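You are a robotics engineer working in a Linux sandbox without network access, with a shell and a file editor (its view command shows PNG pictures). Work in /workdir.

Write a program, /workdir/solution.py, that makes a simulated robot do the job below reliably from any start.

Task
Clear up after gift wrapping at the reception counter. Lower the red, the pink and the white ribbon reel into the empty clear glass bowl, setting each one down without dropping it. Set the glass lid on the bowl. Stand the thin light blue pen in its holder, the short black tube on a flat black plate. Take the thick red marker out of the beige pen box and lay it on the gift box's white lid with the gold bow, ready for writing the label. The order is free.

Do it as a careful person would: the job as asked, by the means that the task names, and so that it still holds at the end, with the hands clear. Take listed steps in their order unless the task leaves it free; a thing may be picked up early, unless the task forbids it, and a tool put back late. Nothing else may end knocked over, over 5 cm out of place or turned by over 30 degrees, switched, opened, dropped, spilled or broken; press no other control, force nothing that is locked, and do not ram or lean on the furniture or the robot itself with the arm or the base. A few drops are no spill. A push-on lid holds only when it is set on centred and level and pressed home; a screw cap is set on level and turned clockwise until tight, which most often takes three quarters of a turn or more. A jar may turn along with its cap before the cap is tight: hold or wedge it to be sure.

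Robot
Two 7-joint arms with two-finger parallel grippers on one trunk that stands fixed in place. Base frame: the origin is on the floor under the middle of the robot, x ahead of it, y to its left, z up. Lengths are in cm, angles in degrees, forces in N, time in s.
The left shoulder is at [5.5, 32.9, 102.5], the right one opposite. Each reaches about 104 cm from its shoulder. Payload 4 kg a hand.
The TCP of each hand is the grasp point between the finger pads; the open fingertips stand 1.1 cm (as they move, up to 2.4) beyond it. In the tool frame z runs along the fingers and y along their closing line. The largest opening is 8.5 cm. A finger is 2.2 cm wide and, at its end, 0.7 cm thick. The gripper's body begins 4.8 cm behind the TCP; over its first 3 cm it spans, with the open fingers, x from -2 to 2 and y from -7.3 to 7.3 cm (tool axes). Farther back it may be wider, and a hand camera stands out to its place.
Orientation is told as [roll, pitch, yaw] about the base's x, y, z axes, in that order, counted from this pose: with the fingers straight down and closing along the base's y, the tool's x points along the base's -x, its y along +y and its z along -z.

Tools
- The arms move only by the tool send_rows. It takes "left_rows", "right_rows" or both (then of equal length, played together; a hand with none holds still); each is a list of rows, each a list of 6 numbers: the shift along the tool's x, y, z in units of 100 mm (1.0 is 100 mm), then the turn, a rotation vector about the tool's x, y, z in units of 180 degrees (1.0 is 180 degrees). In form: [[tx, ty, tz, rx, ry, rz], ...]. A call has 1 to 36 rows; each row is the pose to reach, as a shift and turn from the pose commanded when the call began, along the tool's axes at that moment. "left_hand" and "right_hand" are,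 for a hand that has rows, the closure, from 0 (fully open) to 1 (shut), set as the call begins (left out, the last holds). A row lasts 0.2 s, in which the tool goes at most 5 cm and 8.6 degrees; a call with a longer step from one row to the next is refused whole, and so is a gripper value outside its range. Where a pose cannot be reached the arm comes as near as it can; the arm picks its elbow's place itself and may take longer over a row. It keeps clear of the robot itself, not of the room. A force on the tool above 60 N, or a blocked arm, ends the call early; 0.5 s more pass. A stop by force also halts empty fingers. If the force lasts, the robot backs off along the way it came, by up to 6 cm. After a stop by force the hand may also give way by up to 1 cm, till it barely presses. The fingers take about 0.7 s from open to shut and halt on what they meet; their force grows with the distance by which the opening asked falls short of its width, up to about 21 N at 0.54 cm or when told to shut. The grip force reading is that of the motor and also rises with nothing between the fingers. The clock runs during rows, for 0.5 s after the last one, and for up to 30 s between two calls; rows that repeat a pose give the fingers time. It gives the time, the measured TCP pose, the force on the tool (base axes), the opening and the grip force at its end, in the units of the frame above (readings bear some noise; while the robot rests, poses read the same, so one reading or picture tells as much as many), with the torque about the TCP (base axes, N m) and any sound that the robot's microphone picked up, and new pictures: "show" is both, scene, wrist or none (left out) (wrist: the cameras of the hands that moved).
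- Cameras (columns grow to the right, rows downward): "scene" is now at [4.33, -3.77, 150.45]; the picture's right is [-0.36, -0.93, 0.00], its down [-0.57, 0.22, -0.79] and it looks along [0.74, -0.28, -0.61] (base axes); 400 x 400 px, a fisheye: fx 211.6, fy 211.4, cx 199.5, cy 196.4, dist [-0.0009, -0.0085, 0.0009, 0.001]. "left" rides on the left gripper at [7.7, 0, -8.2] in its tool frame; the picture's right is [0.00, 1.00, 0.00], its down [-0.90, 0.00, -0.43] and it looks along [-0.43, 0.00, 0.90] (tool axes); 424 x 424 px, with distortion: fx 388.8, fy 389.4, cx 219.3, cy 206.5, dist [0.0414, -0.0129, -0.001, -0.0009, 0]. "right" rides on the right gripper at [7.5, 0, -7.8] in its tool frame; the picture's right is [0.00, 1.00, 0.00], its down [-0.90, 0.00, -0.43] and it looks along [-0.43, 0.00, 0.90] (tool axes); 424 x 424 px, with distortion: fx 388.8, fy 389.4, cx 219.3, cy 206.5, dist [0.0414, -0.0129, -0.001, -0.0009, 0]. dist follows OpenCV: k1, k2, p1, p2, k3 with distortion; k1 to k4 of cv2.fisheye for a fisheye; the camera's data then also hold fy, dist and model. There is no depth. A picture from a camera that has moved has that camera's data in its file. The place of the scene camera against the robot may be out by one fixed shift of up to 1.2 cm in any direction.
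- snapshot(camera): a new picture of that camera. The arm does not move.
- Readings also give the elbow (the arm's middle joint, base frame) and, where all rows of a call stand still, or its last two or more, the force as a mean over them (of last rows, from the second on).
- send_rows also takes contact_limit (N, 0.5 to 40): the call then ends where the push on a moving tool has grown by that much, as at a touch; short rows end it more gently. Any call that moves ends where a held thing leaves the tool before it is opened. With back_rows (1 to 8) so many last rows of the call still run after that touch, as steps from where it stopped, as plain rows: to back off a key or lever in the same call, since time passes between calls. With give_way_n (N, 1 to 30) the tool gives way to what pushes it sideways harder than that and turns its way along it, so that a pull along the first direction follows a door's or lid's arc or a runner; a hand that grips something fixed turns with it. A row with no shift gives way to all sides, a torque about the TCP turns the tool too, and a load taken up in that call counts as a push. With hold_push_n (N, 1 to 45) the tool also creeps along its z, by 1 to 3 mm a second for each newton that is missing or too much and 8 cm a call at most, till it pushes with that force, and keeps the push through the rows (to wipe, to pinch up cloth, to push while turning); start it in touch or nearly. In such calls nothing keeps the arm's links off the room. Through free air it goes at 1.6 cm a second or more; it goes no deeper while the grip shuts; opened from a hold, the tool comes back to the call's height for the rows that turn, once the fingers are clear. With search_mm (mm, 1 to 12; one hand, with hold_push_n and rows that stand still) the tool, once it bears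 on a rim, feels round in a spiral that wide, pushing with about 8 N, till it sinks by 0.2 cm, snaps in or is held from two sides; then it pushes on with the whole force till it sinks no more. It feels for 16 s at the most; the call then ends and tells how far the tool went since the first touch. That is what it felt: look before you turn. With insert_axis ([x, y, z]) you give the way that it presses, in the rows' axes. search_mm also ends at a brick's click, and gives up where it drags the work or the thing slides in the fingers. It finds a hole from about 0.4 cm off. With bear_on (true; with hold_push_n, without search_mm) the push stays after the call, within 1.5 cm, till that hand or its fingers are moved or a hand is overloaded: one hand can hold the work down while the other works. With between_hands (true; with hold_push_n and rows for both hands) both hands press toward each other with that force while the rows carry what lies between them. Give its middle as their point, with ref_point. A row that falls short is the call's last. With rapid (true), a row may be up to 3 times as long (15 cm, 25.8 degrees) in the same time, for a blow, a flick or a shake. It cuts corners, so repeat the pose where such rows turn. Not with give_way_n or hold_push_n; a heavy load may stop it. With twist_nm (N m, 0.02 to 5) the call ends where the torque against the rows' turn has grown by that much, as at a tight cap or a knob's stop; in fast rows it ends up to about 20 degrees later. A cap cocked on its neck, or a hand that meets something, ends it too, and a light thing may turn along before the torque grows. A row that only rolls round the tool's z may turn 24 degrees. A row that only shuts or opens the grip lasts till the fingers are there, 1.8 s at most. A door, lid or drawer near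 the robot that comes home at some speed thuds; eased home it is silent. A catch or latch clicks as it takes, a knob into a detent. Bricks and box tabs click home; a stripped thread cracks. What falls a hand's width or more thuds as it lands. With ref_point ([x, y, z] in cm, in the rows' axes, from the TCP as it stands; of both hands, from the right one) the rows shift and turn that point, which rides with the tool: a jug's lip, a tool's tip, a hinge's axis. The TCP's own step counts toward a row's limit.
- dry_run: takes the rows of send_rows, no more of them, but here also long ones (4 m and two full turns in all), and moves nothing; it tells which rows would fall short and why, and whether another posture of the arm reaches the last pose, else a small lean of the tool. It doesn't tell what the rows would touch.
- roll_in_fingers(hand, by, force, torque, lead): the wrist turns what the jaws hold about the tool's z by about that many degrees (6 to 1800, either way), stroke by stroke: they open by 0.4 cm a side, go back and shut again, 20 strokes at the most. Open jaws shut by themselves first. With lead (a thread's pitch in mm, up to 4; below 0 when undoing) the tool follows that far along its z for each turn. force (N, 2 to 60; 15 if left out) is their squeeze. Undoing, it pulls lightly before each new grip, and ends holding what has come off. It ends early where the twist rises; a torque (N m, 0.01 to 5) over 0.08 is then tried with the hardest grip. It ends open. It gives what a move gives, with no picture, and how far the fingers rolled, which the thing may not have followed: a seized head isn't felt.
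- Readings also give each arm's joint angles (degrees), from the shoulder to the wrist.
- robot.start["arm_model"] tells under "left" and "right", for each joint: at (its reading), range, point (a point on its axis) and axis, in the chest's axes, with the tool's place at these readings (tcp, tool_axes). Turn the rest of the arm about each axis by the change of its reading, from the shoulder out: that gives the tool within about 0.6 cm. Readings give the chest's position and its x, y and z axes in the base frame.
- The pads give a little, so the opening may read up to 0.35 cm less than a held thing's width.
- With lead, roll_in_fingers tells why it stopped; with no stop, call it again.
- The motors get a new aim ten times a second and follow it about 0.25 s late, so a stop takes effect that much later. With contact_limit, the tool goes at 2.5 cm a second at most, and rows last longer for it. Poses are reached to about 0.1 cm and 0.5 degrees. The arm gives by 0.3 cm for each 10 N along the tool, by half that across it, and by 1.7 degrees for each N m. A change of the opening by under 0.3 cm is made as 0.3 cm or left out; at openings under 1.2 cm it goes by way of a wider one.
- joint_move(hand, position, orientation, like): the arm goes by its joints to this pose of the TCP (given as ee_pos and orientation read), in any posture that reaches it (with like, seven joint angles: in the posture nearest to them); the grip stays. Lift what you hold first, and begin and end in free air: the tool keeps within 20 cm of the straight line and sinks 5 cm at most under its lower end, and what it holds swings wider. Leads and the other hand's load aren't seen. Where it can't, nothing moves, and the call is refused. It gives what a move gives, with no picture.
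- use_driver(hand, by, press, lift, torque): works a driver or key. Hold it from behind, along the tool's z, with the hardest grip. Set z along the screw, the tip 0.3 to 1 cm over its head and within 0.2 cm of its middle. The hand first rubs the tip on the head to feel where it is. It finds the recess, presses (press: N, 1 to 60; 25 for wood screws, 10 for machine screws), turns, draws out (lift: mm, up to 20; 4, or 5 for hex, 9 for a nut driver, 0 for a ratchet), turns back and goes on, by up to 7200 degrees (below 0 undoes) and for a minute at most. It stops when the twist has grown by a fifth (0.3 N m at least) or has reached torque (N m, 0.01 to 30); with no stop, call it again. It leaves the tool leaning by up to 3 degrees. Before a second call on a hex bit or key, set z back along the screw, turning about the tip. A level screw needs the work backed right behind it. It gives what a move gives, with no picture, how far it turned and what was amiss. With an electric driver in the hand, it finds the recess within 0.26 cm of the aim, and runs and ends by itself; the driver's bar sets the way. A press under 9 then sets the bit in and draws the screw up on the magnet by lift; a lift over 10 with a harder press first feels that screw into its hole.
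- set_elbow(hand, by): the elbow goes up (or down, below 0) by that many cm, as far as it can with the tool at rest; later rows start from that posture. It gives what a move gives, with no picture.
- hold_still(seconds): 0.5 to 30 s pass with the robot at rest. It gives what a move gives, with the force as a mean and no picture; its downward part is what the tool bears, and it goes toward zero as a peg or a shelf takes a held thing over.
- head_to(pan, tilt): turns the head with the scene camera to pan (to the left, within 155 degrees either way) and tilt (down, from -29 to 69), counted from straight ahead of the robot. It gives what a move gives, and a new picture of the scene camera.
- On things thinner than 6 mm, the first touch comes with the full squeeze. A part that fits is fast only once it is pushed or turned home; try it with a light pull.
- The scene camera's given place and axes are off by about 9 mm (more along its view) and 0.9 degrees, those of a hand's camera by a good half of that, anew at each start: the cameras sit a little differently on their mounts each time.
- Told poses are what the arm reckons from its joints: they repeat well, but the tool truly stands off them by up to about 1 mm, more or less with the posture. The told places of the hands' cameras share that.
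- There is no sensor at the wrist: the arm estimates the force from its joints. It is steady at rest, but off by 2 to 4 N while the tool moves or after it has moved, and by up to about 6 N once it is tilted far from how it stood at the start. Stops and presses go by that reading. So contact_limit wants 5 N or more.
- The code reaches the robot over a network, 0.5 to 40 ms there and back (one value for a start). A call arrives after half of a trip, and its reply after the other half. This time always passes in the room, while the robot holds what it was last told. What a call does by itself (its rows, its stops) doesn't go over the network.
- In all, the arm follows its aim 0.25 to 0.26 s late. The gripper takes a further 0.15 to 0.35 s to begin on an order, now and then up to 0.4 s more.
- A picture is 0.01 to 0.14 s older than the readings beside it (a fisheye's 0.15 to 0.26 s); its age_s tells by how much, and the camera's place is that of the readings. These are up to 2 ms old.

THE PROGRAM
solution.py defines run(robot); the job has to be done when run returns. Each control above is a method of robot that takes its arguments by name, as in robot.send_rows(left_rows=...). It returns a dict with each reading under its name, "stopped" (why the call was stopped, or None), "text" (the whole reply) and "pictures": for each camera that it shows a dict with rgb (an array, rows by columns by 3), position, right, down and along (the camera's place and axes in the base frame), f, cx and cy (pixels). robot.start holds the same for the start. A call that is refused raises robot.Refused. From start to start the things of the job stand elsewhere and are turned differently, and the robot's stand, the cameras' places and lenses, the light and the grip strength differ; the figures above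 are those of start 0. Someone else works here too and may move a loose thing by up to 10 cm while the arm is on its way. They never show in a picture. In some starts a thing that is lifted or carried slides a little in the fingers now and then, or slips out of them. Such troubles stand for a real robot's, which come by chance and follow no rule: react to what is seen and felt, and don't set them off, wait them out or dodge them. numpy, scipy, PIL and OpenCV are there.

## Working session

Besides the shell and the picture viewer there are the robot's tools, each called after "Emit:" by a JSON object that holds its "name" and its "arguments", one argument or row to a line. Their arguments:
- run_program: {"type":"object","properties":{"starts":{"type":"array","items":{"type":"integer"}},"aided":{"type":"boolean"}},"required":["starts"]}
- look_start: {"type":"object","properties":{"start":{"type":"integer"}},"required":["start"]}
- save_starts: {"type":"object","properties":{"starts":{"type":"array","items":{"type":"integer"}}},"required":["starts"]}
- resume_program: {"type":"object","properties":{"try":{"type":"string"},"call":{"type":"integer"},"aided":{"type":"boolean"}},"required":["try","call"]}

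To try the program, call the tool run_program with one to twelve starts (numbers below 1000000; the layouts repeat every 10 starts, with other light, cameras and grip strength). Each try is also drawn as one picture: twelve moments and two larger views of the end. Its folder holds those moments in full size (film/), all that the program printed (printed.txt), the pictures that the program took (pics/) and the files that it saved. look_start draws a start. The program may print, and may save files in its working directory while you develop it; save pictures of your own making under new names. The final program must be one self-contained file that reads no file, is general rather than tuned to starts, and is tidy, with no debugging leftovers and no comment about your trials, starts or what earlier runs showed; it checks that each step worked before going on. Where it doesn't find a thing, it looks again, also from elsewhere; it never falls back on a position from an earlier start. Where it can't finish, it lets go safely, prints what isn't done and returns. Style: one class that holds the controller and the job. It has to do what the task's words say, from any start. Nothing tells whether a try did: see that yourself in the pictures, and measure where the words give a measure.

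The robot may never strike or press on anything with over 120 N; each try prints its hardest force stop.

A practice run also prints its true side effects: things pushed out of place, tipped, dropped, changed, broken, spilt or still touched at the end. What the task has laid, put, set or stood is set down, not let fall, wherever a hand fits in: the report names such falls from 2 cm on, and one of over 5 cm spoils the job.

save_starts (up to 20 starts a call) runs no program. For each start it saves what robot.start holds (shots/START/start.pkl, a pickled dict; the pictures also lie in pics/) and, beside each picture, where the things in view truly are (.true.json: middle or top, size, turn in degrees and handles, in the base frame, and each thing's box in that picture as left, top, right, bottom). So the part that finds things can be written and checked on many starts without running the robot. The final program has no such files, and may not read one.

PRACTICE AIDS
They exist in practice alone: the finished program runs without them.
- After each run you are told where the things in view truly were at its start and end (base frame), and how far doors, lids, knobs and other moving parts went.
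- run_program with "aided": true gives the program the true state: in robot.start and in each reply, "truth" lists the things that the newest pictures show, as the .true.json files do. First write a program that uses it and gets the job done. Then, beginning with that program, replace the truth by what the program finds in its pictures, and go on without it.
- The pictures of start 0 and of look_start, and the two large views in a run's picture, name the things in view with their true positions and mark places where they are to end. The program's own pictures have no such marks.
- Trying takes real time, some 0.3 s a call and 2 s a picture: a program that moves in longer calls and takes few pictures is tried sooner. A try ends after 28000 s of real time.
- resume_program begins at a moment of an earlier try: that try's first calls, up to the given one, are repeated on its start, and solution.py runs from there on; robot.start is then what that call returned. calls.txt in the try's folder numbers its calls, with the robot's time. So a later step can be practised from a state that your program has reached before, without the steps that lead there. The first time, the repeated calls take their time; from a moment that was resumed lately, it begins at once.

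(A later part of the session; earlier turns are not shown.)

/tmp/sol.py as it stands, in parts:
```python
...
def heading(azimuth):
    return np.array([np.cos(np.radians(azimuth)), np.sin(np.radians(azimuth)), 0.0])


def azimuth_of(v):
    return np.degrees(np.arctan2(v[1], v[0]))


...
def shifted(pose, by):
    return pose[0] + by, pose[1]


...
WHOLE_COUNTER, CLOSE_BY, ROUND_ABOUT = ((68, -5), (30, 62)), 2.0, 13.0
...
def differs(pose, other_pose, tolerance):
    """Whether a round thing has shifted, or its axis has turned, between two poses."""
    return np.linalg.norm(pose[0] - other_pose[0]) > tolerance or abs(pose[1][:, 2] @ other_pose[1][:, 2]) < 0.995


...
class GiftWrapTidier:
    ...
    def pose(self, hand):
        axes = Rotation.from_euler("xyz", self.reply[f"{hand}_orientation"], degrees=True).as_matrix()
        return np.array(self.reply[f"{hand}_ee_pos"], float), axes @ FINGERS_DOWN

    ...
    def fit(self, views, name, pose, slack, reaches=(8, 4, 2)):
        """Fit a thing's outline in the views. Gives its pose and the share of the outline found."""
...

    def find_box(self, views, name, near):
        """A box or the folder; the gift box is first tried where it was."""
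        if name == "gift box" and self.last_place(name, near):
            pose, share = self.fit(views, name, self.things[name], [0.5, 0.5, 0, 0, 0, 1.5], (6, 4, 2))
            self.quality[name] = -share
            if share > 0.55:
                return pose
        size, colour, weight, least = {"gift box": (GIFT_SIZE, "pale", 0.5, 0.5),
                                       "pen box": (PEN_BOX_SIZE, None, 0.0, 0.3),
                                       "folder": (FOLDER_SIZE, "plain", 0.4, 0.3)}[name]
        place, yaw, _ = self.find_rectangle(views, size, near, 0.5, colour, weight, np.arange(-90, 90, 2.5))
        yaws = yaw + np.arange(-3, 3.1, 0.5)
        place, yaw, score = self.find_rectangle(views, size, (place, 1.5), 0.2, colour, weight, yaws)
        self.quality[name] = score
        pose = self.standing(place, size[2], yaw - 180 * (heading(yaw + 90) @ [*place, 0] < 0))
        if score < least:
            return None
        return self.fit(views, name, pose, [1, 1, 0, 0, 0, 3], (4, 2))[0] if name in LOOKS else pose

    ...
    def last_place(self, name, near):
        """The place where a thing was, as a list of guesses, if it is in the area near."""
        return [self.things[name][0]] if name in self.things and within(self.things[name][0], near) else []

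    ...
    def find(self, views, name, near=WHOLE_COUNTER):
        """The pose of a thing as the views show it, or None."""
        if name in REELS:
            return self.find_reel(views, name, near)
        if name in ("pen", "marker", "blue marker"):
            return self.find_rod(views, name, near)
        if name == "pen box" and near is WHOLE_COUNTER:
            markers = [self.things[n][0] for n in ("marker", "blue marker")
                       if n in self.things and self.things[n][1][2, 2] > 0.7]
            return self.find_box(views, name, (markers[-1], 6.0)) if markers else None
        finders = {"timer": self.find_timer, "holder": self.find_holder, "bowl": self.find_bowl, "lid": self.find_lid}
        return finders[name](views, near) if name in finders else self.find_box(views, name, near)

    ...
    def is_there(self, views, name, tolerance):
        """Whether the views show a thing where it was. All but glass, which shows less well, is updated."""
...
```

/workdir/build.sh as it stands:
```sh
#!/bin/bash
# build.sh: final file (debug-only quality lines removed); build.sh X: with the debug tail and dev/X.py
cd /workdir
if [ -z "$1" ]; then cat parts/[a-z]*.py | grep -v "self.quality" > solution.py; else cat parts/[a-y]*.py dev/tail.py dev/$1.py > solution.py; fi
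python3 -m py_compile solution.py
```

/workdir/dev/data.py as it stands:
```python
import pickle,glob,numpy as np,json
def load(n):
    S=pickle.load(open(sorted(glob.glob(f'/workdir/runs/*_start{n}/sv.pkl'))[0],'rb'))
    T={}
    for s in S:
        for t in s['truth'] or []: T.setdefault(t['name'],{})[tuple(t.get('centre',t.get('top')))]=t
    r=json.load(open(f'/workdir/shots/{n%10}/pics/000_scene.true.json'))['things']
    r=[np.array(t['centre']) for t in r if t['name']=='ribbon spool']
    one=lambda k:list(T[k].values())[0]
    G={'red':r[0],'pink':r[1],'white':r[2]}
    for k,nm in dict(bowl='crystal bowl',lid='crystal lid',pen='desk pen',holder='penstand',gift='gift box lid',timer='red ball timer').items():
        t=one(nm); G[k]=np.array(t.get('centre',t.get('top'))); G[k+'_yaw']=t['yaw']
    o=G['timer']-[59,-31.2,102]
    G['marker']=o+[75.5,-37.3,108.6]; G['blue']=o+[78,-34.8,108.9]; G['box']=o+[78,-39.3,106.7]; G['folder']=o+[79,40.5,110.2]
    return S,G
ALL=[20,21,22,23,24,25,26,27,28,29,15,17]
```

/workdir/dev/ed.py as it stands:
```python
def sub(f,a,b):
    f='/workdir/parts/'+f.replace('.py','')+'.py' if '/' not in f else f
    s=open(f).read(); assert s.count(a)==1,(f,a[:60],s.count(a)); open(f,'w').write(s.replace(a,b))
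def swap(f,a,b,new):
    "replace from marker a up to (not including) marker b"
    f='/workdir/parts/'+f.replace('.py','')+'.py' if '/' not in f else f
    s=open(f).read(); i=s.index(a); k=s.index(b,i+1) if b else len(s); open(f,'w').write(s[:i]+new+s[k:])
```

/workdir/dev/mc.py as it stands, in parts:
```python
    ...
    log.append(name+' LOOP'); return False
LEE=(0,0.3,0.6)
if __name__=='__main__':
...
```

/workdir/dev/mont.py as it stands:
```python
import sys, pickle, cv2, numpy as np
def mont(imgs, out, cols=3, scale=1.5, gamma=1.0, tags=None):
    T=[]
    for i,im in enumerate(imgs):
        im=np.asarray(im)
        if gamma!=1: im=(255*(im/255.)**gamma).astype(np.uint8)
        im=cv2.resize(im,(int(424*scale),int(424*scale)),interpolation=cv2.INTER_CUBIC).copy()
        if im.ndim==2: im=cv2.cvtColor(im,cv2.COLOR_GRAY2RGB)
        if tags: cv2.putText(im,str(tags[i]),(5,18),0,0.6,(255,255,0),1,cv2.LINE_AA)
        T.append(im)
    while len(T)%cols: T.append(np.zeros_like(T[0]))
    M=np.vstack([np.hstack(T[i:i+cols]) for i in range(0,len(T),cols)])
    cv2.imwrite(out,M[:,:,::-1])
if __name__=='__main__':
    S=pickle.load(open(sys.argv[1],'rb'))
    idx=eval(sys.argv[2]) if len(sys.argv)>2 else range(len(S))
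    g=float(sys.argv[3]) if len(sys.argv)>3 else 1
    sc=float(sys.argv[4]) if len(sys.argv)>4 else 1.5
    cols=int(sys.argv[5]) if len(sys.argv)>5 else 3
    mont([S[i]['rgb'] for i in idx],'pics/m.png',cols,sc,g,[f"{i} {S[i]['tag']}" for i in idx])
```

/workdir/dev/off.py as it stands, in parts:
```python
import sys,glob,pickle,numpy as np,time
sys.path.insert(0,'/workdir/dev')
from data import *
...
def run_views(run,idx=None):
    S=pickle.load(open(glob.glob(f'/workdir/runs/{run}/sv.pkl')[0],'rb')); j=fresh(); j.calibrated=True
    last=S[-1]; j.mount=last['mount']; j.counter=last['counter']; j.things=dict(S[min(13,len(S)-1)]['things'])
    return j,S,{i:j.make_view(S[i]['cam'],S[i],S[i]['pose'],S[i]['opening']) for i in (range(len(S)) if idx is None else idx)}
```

View /workdir/pics/m.png

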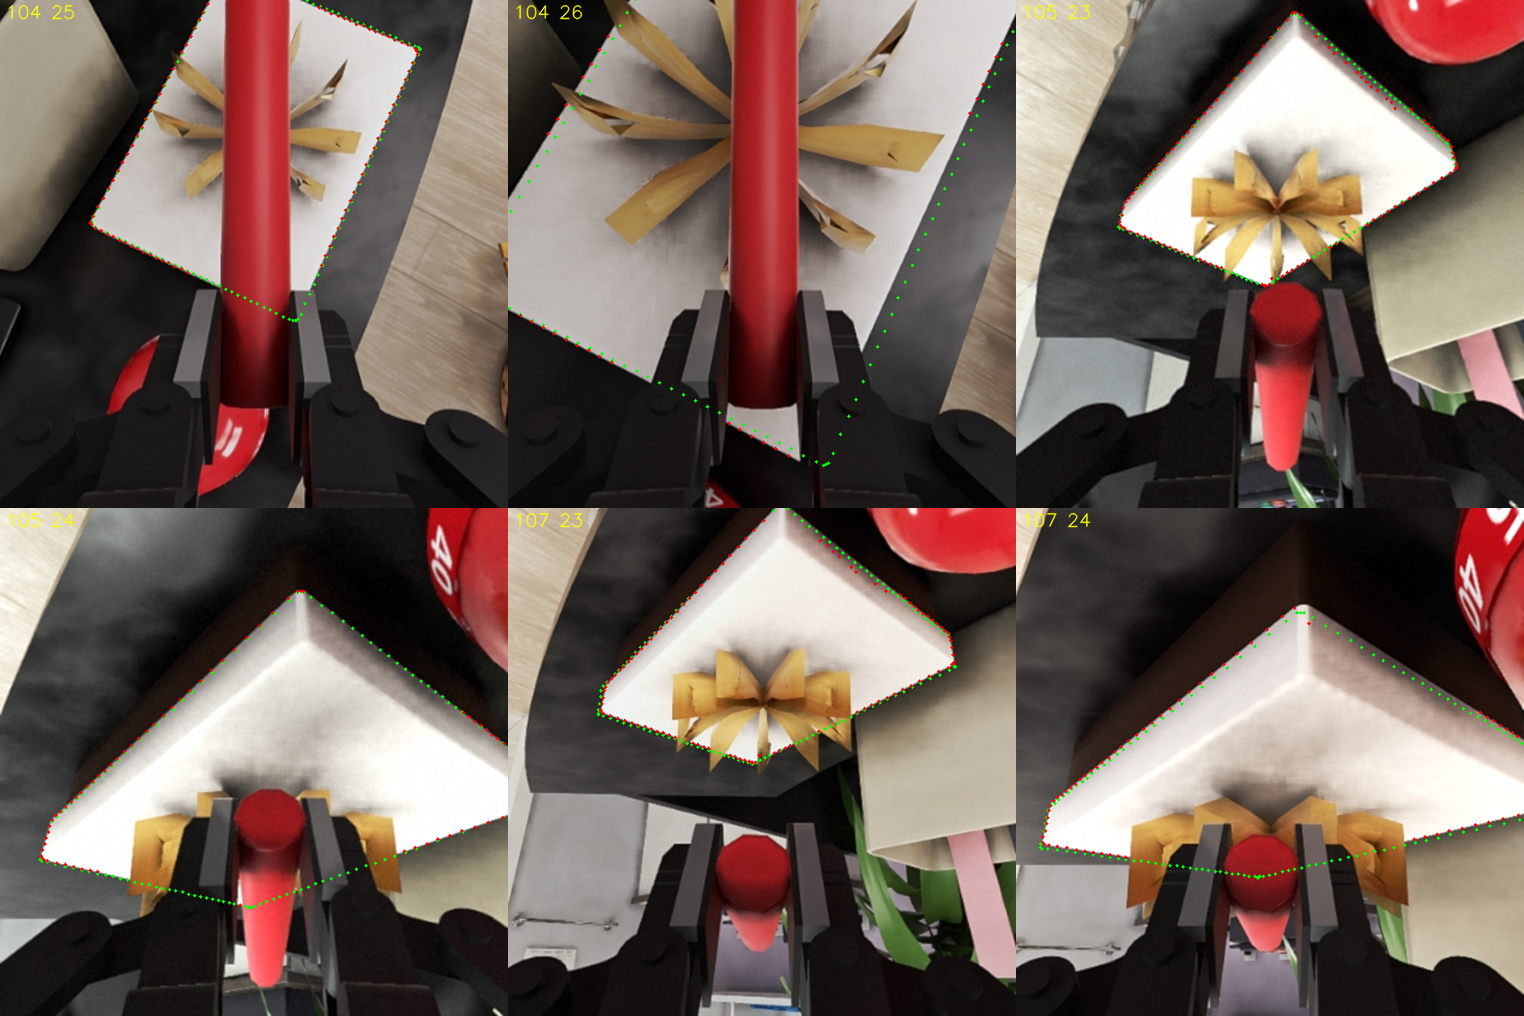

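```bash
cd /workdir/dev && cat > u6.py <<'EOF'
from off import *
import re,os
rng=np.random.default_rng(0); fn=[0,0]; fp=[0,0]
for d in sorted(glob.glob('/workdir/runs/0[12]*/sv.pkl')):
    run=d.split('/')[-2]
    if run[:3] not in ('014','016','017','020'): continue
    L=open(f'/workdir/runs/{run}/log.txt').read().split('\n'); idx=[]; shot=0
    for l in L:
        m=re.match(r'   shot (\d+)',l)
        if m: shot=int(m[1])
        if l.startswith('   find gift box 1 '): idx.append(shot)
    if not idx: continue
    j,S,V=run_views(run,idx)
    for i in idx:
        T=[t for t in S[i]['truth'] or [] if t['name']=='gift box lid']
        things=dict(S[i]['things']); pose=things['gift box']
        if T and np.linalg.norm(pose[0][:2]-T[0]['centre'][:2])>0.7: continue
        j.things=dict(things); t=time.time(); ok=j.is_there([V[i]],'gift box',0.7); fn[0]+=not ok; fn[1]+=1; t=time.time()-t
        bad=[]
        for k in range(6):
            az=azimuth_of(pose[1][:,0])+90*k+rng.normal()*2 if k<4 else rng.uniform(0,360)
            dist=rng.uniform(3,10); j.things=dict(things); j.things['gift box']=shifted(pose,heading(az)*dist)
            r=j.is_there([V[i]],'gift box',0.7); fp[0]+=r; fp[1]+=1
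            if r: bad.append((k,round(dist,1)))
        print(run,i,ok,'%.1fs'%t,bad,flush=True)
print('false neg',fn,'false pos',fp)
EOF
timeout 280 python3 u6.py > /tmp/u6a.txt 2>&1 &
sleep 8
cat > /tmp/e2.py <<'EOF'
import sys; sys.path.insert(0,'/workdir/dev')
from ed import *
swap('d_find','''    def find_box(self, views, name, near):''','''        size, colour, weight, least''','''    def find_gift_box(self, views, near, name="gift box", slack=(0.5, 0.5, 0, 0, 0, 1.5)):
        """The gift box where it was, unless its outline fits better somewhere round about."""
        if not self.last_place(name, near):
            return self.find_box(views, name, near)
        kept, share = self.fit(views, name, self.things[name], slack, (6, 4, 2))
        self.quality[name] = -share
        if share > 0.55:
            return kept
        found = self.find_box(views, name, (near[0], np.maximum(near[1], ROUND_ABOUT)))
        rival = self.fit(views, name, found, slack, (2,))[1] if found else 0.0
        return kept if share > max(0.3, rival - 0.05) else found

    def find_box(self, views, name, near):
        """A box or the folder, by the outline of its top."""
''')
sub('d_find','''        finders = {"timer": self.find_timer, "holder": self.find_holder, "bowl": self.find_bowl, "lid": self.find_lid}
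''','''        finders = {"timer": self.find_timer, "holder": self.find_holder, "bowl": self.find_bowl, "lid": self.find_lid,
                   "gift box": self.find_gift_box}
''')
EOF
python3 /tmp/e2.py; timeout 550 python3 u6.py > /tmp/u6b.txt 2>&1; echo OLD; tail -n 30 /tmp/u6a.txt; echo NEW; tail -n 30 /tmp/u6b.txt
```

```text
OLD
014_start40 23 True 0.0s []
014_start42 23 True 0.0s [(0, 3.2)]
014_start43 23 True 0.0s []
014_start44 25 True 0.0s []
014_start46 23 True 0.0s []
014_start47 23 True 0.0s []
014_start48 25 True 0.0s []
014_start49 25 True 0.0s []
016_start61 31 True 0.0s []
016_start63 43 True 0.0s []
016_start69 84 True 0.0s []
016_start69 87 True 0.0s []
017_start63 1 True 0.0s []
017_start63 2 True 0.0s []
020_start104 25 True 0.0s []
020_start104 26 True 0.0s []
020_start105 23 True 0.0s []
020_start105 24 True 0.0s []
020_start107 23 True 0.5s []
020_start107 24 False 0.4s []
020_start107 27 True 0.0s []
false neg [1, 21] false pos [1, 126]
NEW
014_start40 23 True 0.0s []
014_start42 23 True 0.0s [(0, 3.2)]
014_start43 23 True 0.0s []
014_start44 25 True 0.0s []
014_start46 23 True 0.0s []
014_start47 23 True 0.0s []
014_start48 25 True 0.0s []
014_start49 25 True 0.0s []
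016_start61 31 True 0.0s []
016_start63 43 True 0.0s []
016_start69 84 True 0.0s []
016_start69 87 True 0.0s []
017_start63 1 True 0.0s [(0, 5.9), (2, 3.6)]
017_start63 2 True 0.0s [(0, 5.7), (2, 8.4)]
020_start104 25 True 0.0s []
020_start104 26 True 0.0s []
020_start105 23 True 0.0s []
020_start105 24 True 0.0s []
020_start107 23 True 0.6s []
020_start107 24 True 0.6s [(2, 4.4)]
020_start107 27 True 0.0s [(2, 3.5)]
false neg [0, 21] false pos [7, 126]
```

```bash
cd /workdir/dev && cat > /tmp/e3.py <<'EOF'
import sys; sys.path.insert(0,'/workdir/dev')
from ed import *
swap('d_find','''    def find_gift_box(self''','''    def find_box(self, views, name, near):''','''    def find_gift_box(self, views, near, name="gift box"):
        """The gift box is first tried where it was; a poor fit there needs a search that points the same way."""
        if not self.last_place(name, near):
            return self.find_box(views, name, near)
        kept, share = self.fit(views, name, self.things[name], [0.5, 0.5, 0, 0, 0, 1.5], (6, 4, 2))
        self.quality[name] = -share
        if share > 0.55:
            return kept
        found = self.find_box(views, name, (near[0], np.maximum(near[1], ROUND_ABOUT)))
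        return kept if found and share > 0.3 and not differs(kept, found, CLOSE_BY) else found

''')
EOF
python3 /tmp/e3.py; timeout 550 python3 u6.py > /tmp/u6b.txt 2>&1; grep -v "True 0.0s \[\]" /tmp/u6b.txt
```

```text
014_start42 23 True 0.0s [(0, 3.2)]
020_start107 23 True 0.6s []
020_start107 24 True 0.6s []
false neg [0, 21] false pos [1, 126]
```

```bash
cd /workdir && grep -n snapshot runs/018_start104/calls.txt | sed -n 12,26p | tr '\n' ';'; echo; sed -n 66,82p runs/018_start104/calls.txt | tr '\n' ';'; ./build.sh full && echo built
```

```text
29:29 60.5 s snapshot;31:31 66.5 s snapshot;35:35 90.5 s snapshot;42:42 104.0 s snapshot;47:47 119.1 s snapshot;51:51 128.3 s snapshot;60:60 148.2 s snapshot;65:65 163.1 s snapshot;69:69 177.5 s snapshot;72:72 181.1 s snapshot;74:74 184.9 s snapshot;80:80 198.9 s snapshot;88:88 223.0 s snapshot;91:91 230.7 s snapshot;95:95 239.7 s snapshot;
66 171.5 s send_rows;67 173.0 s send_rows;68 177.5 s send_rows;69 177.5 s snapshot;70 179.1 s send_rows;71 181.1 s send_rows;72 181.1 s snapshot;73 184.9 s send_rows;74 184.9 s snapshot;75 188.4 s send_rows;76 189.3 s send_rows;77 193.6 s send_rows;78 195.7 s send_rows;79 198.9 s send_rows;80 198.9 s snapshot;81 201.2 s send_rows;82 203.6 s send_rows;built
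```

Emit:
{"name": "resume_program", "arguments": {
  "try": "018_start104",
  "call": 76,
  "aided": true
}}

```text
start 104: the program ran to its end; ended at 759 s after 233 calls; force stops 0; side effects: none; picture: runs/021_start104/film.png
truly, at the start (base frame, cm): ribbon spool middle [58.0, -10.4, 101.3], turned 4.0 degrees; crystal bowl middle [75.7, -12.0, 103.8], turned -177.0 degrees; ribbon spool middle [62.9, -21.1, 101.3], turned -28.0 degrees; ribbon spool middle [86.6, 22.2, 101.3], turned 157.0 degrees; crystal lid middle [78.0, 9.0, 105.0], turned -90.0 degrees; desk pen middle [63.0, -4.8, 100.5], turned 0.0 degrees; penstand top [78.6, -26.5, 101.2], turned 102.0 degrees; marker pen middle [80.5, -37.3, 108.6], turned -90.0 degrees; gift box lid middle [68.5, -46.3, 105.7], turned -85.0 degrees; ball timer top middle [64.0, -31.2, 105.8], turned to 0.0 degrees (shut 0.0, open 330.0); red ball timer middle [64.0, -31.2, 102.0], turned -90.0 degrees
truly, at the end (base frame, cm): ribbon spool middle [76.8, -12.1, 101.8], turned 4.0 degrees; crystal bowl middle [75.7, -12.0, 103.8], turned -177.0 degrees; ribbon spool middle [78.6, -8.0, 101.8], turned 67.0 degrees; ribbon spool middle [79.7, -15.0, 101.8], turned 83.0 degrees; crystal lid middle [75.8, -12.0, 112.5], turned -104.0 degrees; desk pen middle [79.0, -26.6, 110.0], turned -153.0 degrees; penstand top [78.6, -26.5, 101.2], turned 102.0 degrees; marker pen middle [68.2, -46.4, 108.9], turned 29.0 degrees; gift box lid middle [68.7, -46.2, 105.7], turned -86.0 degrees; ball timer top middle [64.0, -31.2, 105.8], turned to 0.0 degrees (shut 0.0, open 330.0); red ball timer middle [64.0, -31.2, 102.0], turned -90.0 degrees; chocolate gift box middle [68.6, -46.2,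 102.5], turned -86.0 degrees
truly, parts that move: ball timer top turns from 0 (shut) to 330 (open) degrees: 0 at the start, 0 to 0 on the way, 0 at the end
white reel: no grasp takes the white reel to its place
All done.
```

```bash
cd /workdir; cp dev/solution_v18.py solution.py; grep -nE "PLAN|MISHAP|touch|grip|find (white|folder)|STATE" runs/021_start104/log.txt | cut -c1-170; awk '/PLAN white reel left/{f=1} f&&n++<26' runs/021_start104/log.txt | cut -c1-190
```

```text
49:   find white reel 13 None [0.5]
58:   find folder 13 ([83.18, 39.97, 111.28], [0.0, 0.0, 1.0]) [0.73]
87:   find white reel 20 ([84.68, 26.96, 101.45], [0.0, 0.0, 1.0]) [0.58]
96:   find folder 20 ([83.31, 40.17, 111.14], [0.0, 0.0, 1.0]) [0.77]
97:STATE 50
98:STATE 50
99:STATE 50
100:MISHAP white reel LookupError: no grasp takes the white reel to its place ['plan', 'plan']
103:STATE 52
104:PLAN marker right final (az20 t55 s180) -> (az-60 t35 s-0) [68.5, -46.4, 109.0] e 0.74 0.80 1s
113:   grip 1.81
123:   touch -0.3
137:STATE 73
138:PLAN pen left final (az-90 t20 s-180) -> (az-60 t70 s-0) [78.6, -26.5, 110.1] e 0.39 0.42 1s
150:   touch -0.41
153:   grip 1.01
177:   touch None
179:   touch -0.18
233:STATE 132
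234:STATE 132
235:STATE 132
285:   find white reel 13 ([84.64, 26.89, 101.44], [0.0, 0.0, 1.0]) [1.07]
292:PLAN white reel left RELAY (az50 t60 s0) -> (az45 t60 s-0) [68.0, 22.5, 101.4] e 0.05 0.05 6s
298:   find white reel 1 ([84.91, 27.14, 101.44], [0.0, 0.0, 1.0]) [0.56]
302:   grip 3.48
307:   touch 0.05
312:   find white reel 1 ([67.91, 22.44, 101.44], [0.0, 0.0, 1.0]) [1.0]
313:PLAN white reel right final (az40 t35 s0) -> (az-30 t35 s-0) [79.7, -14.9, 101.9] e 0.95 0.50 2s
321:   find white reel 1 ([68.05, 22.56, 101.44], [0.0, 0.0, 1.0]) [1.0]
325:   grip 3.55
334:   touch -0.03
340:   find white reel 1 ([79.69, -14.92, 101.94], [0.0, 0.0, 1.0]) [0.81]
341:STATE 194
342:STATE 194
353:   find white reel 2 ([79.67, -15.0, 101.94], [0.0, 0.0, 1.0]) [0.93]
354:STATE 199
355:PLAN lid right final (az15 t45 s0) -> (az0 t45 s0) [75.6, -11.9, 107.6] e 1.30 1.47 1s
364:   grip 3.04
374:   touch 0.01
PLAN white reel left RELAY (az50 t60 s0) -> (az45 t60 s-0) [68.0, 22.5, 101.4] e 0.05 0.05 6s
164 601 send_rows {'left_rows': 3, 'left_hand': 0.3176470588235293} [42.03, 41.93, 132.07] F [0.5, -3.9, -0.7] op 5.83 j [12.0, -14.0, 18.0, 77.0, 6.0, 81.0, -2.0] 
165 606 send_rows {'left_rows': 19} [78.23, 19.34, 109.19] F [-0.7, -3.0, 1.0] op 5.83 j [33.0, 52.0, 5.0, 44.0, 56.0, 78.0, -90.0] 
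166 607 send_rows {'left_rows': 3} [79.57, 20.85, 106.84] F [-0.5, -3.9, 0.4] op 5.83 j [32.0, 54.0, 5.0, 45.0, 57.0, 76.0, -92.0] 
167 snapshot {'camera': 'left'}
   shot 51
   find white reel 1 ([84.91, 27.14, 101.44], [0.0, 0.0, 1.0]) [0.56]
168 610 send_rows {'left_rows': 10, 'contact_limit': 14.0} [82.08, 23.81, 104.89] F [0.4, -3.0, -0.6] op 5.83 j [29.0, 56.0, 6.0, 43.0, 56.0, 72.0, -90.0] 
169 612 send_rows {'left_rows': 10, 'contact_limit': 14.0} [84.39, 26.41, 102.7] F [0.1, -4.2, -2.6] op 5.83 j [26.0, 59.0, 6.0, 43.0, 57.0, 68.0, -91.0] 
170 614 send_rows {'left_rows': 3, 'left_hand': 1.0} [84.38, 26.45, 102.88] F [0.2, -3.5, 2.6] op 3.48 j [26.0, 58.0, 6.0, 43.0, 57.0, 68.0, -91.0] 
   grip 3.48
171 615 send_rows {'left_rows': 2} [84.34, 26.4, 103.76] F [0.2, -4.8, 0.1] op 3.48 j [26.0, 58.0, 6.0, 42.0, 56.0, 69.0, -89.0] 
172 619 send_rows {'left_rows': 18} [62.42, 16.95, 110.37] F [1.2, -3.3, 0.6] op 3.48 j [47.0, 32.0, 7.0, 81.0, 60.0, 75.0, -108.0] 
173 623 send_rows {'left_rows': 18, 'contact_limit': 14.0} [67.45, 21.89, 105.94] F [0.1, -5.6, -0.7] op 3.48 j [40.0, 36.0, 8.0, 84.0, 64.0, 65.0, -110.0] 
174 627 send_rows {'left_rows': 28, 'contact_limit': 6.0} [67.35, 21.78, 102.87] F [0.2, -3.2, 0.3] op 3.48 j [40.0, 38.0, 8.0, 86.0, 64.0, 63.0, -115.0] stopped in row 16 (left hand): CONTA
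   touch 0.05
175 628 send_rows {'left_rows': 3, 'left_hand': 0.45882352941176474} [67.35, 21.78, 102.87] F [0.0, -3.2, -0.2] op 4.64 j [40.0, 38.0, 8.0, 86.0, 64.0, 63.0, -115.0] 
176 633 send_rows {'left_rows': 18, 'contact_limit': 14.0} [62.43, 16.9, 106.87] F [-0.7, -3.9, 0.3] op 4.64 j [47.0, 34.0, 6.0, 85.0, 61.0, 72.0, -113.0] 
177 snapshot {'camera': 'left'}
   shot 52
   find white reel 1 ([67.91, 22.44, 101.44], [0.0, 0.0, 1.0]) [1.0]
PLAN white reel right final (az40 t35 s0) -> (az-30 t35 s-0) [79.7, -14.9, 101.9] e 0.95 0.50 2s
178 638 send_rows {'left_rows': 16} [42.04, 41.97, 132.15] F [1.6, -2.2, 0.4] op 4.64 j [36.0, -17.0, 31.0, 76.0, 17.0, 84.0, -11.0] 
179 640 set_elbow {'hand': 'left', 'by': 1.0} [42.06, 41.98, 132.13] F [0.0, -2.9, 1.4] op 4.64 j [12.0, -13.0, 18.0, 76.0, 6.0, 82.0, -2.0] 
   elbow 10.1 5.1
180 642 send_rows {'right_rows': 3, 'right_hand': 0.3176470588235293} [41.97, -42.0, 132.0] F [-2.0, 1.0, 0.8] op 5.83 j [-6.0, -12.0, 7.0, 76.0, -0.0, 81.0, 4.0] 
```

View /workdir/runs/021_start104/film.png

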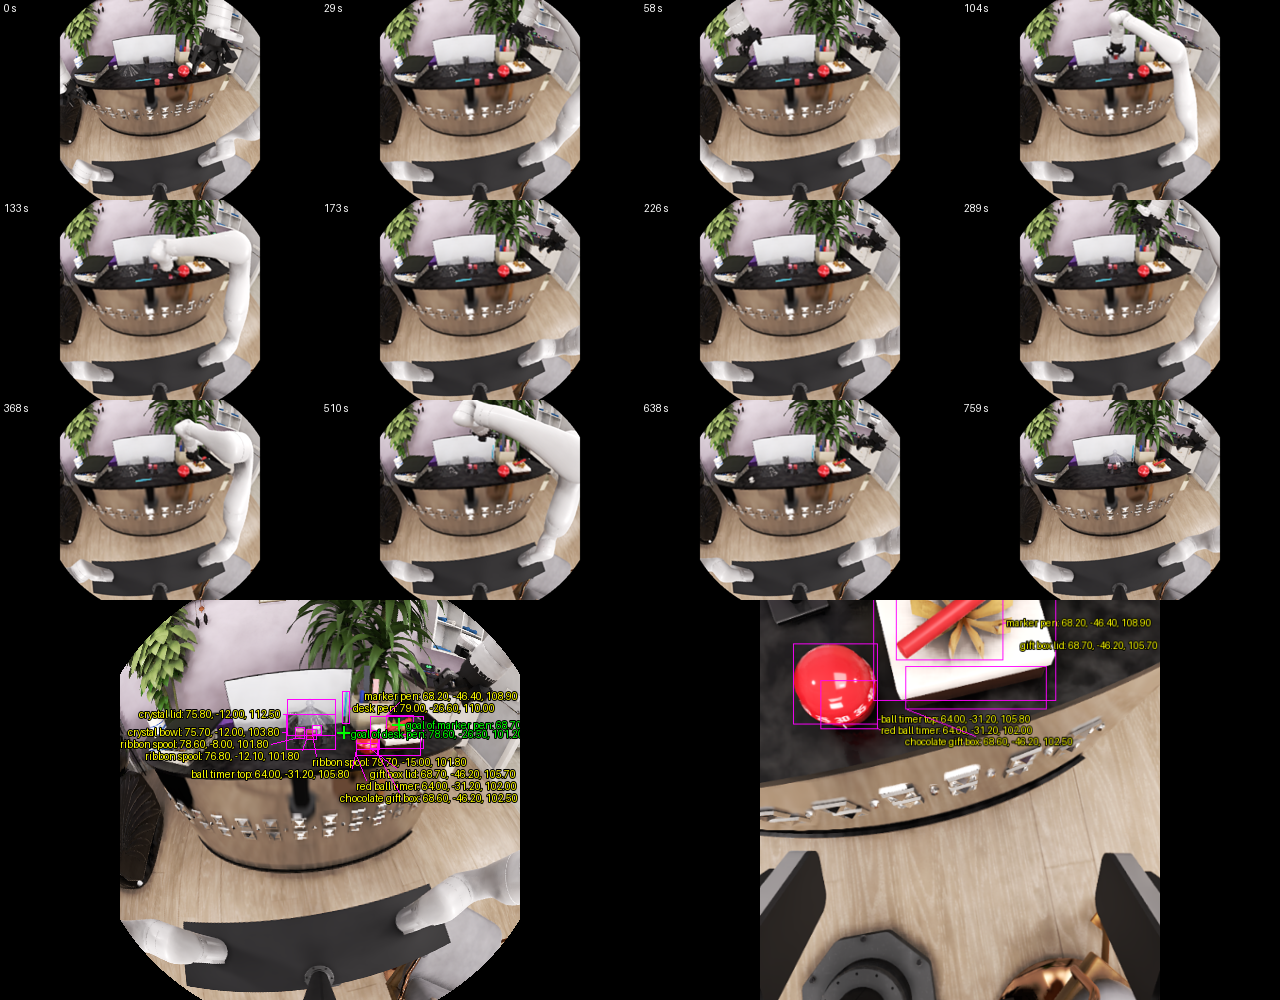

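```bash
cd /workdir/dev && sed -i 's/^LEE=(0,0.3,0.6)/LEE=LEEWAYS/' mc.py && (timeout 560 python3 mc.py 1000 1100 > /tmp/mca.txt 2>&1 &) ; timeout 560 python3 mc.py 1100 1200 > /tmp/mcb.txt 2>&1; sleep 3; cat /tmp/mca.txt /tmp/mcb.txt | wc -l; cat /tmp/mca.txt /tmp/mcb.txt | grep -E "BAD|lee|NOROUTE|Error" | cut -c1-200
```

```text
53
```

```bash
cd /workdir && ./build.sh && rm -rf parts_v19 && cp -r parts parts_v19 && cp solution.py dev/solution_v19.py && diff dev/solution_v18.py solution.py; awk 'length>120' solution.py | wc -l; grep -nE "quality|pickle|open\(|truth" solution.py; python3 -m pyflakes solution.py 2>/dev/null
```

```text
302c302
<     "folder": [slab(FOLDER_SIZE, -1.6, 0), ((-13.5, -14.6, -3.1), (12, 20, -1.6)), ((-16, -10.5, -11), (12, 22, -3.1))],
---
>     "folder": [slab(FOLDER_SIZE, -1.6, 0), ((-13.5, -14.2, -3), (12, 20, -1.6)), ((-16, -9.3, -11), (12, 22, -3))],
444,445c444,446
<         elif name in REELS and tilt <= 60:
<             found.append(grasp(axes, tilt / 70, (tilt / 70 + REEL_HEIGHT / 2 - 0.35 - 1.1 * sine) / cosine))
---
>         elif name in REELS and tilt <= 70:
>             along = min(tilt, 60) / 70
>             found.append(grasp(axes, along, min(1.3, (along + REEL_HEIGHT / 2 - 0.35 - 1.1 * sine) / cosine)))
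1014a1016,1025
>     def find_gift_box(self, views, near, name="gift box"):
>         """The gift box is first tried where it was; a poor fit there needs a search that points the same way."""
>         if not self.last_place(name, near):
>             return self.find_box(views, name, near)
>         kept, share = self.fit(views, name, self.things[name], [0.5, 0.5, 0, 0, 0, 1.5], (6, 4, 2))
>         if share > 0.55:
>             return kept
>         found = self.find_box(views, name, (near[0], np.maximum(near[1], ROUND_ABOUT)))
>         return kept if found and share > 0.3 and not differs(kept, found, CLOSE_BY) else found
> 
1016,1020c1027
<         """A box or the folder; the gift box is first tried where it was."""
<         if name == "gift box" and self.last_place(name, near):
<             pose, share = self.fit(views, name, self.things[name], [0.5, 0.5, 0, 0, 0, 1.5], (6, 4, 2))
<             if share > 0.55:
<                 return pose
---
>         """A box or the folder, by the outline of its top."""
1293c1300,1301
<         finders = {"timer": self.find_timer, "holder": self.find_holder, "bowl": self.find_bowl, "lid": self.find_lid}
---
>         finders = {"timer": self.find_timer, "holder": self.find_holder, "bowl": self.find_bowl, "lid": self.find_lid,
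>                    "gift box": self.find_gift_box}
0
```

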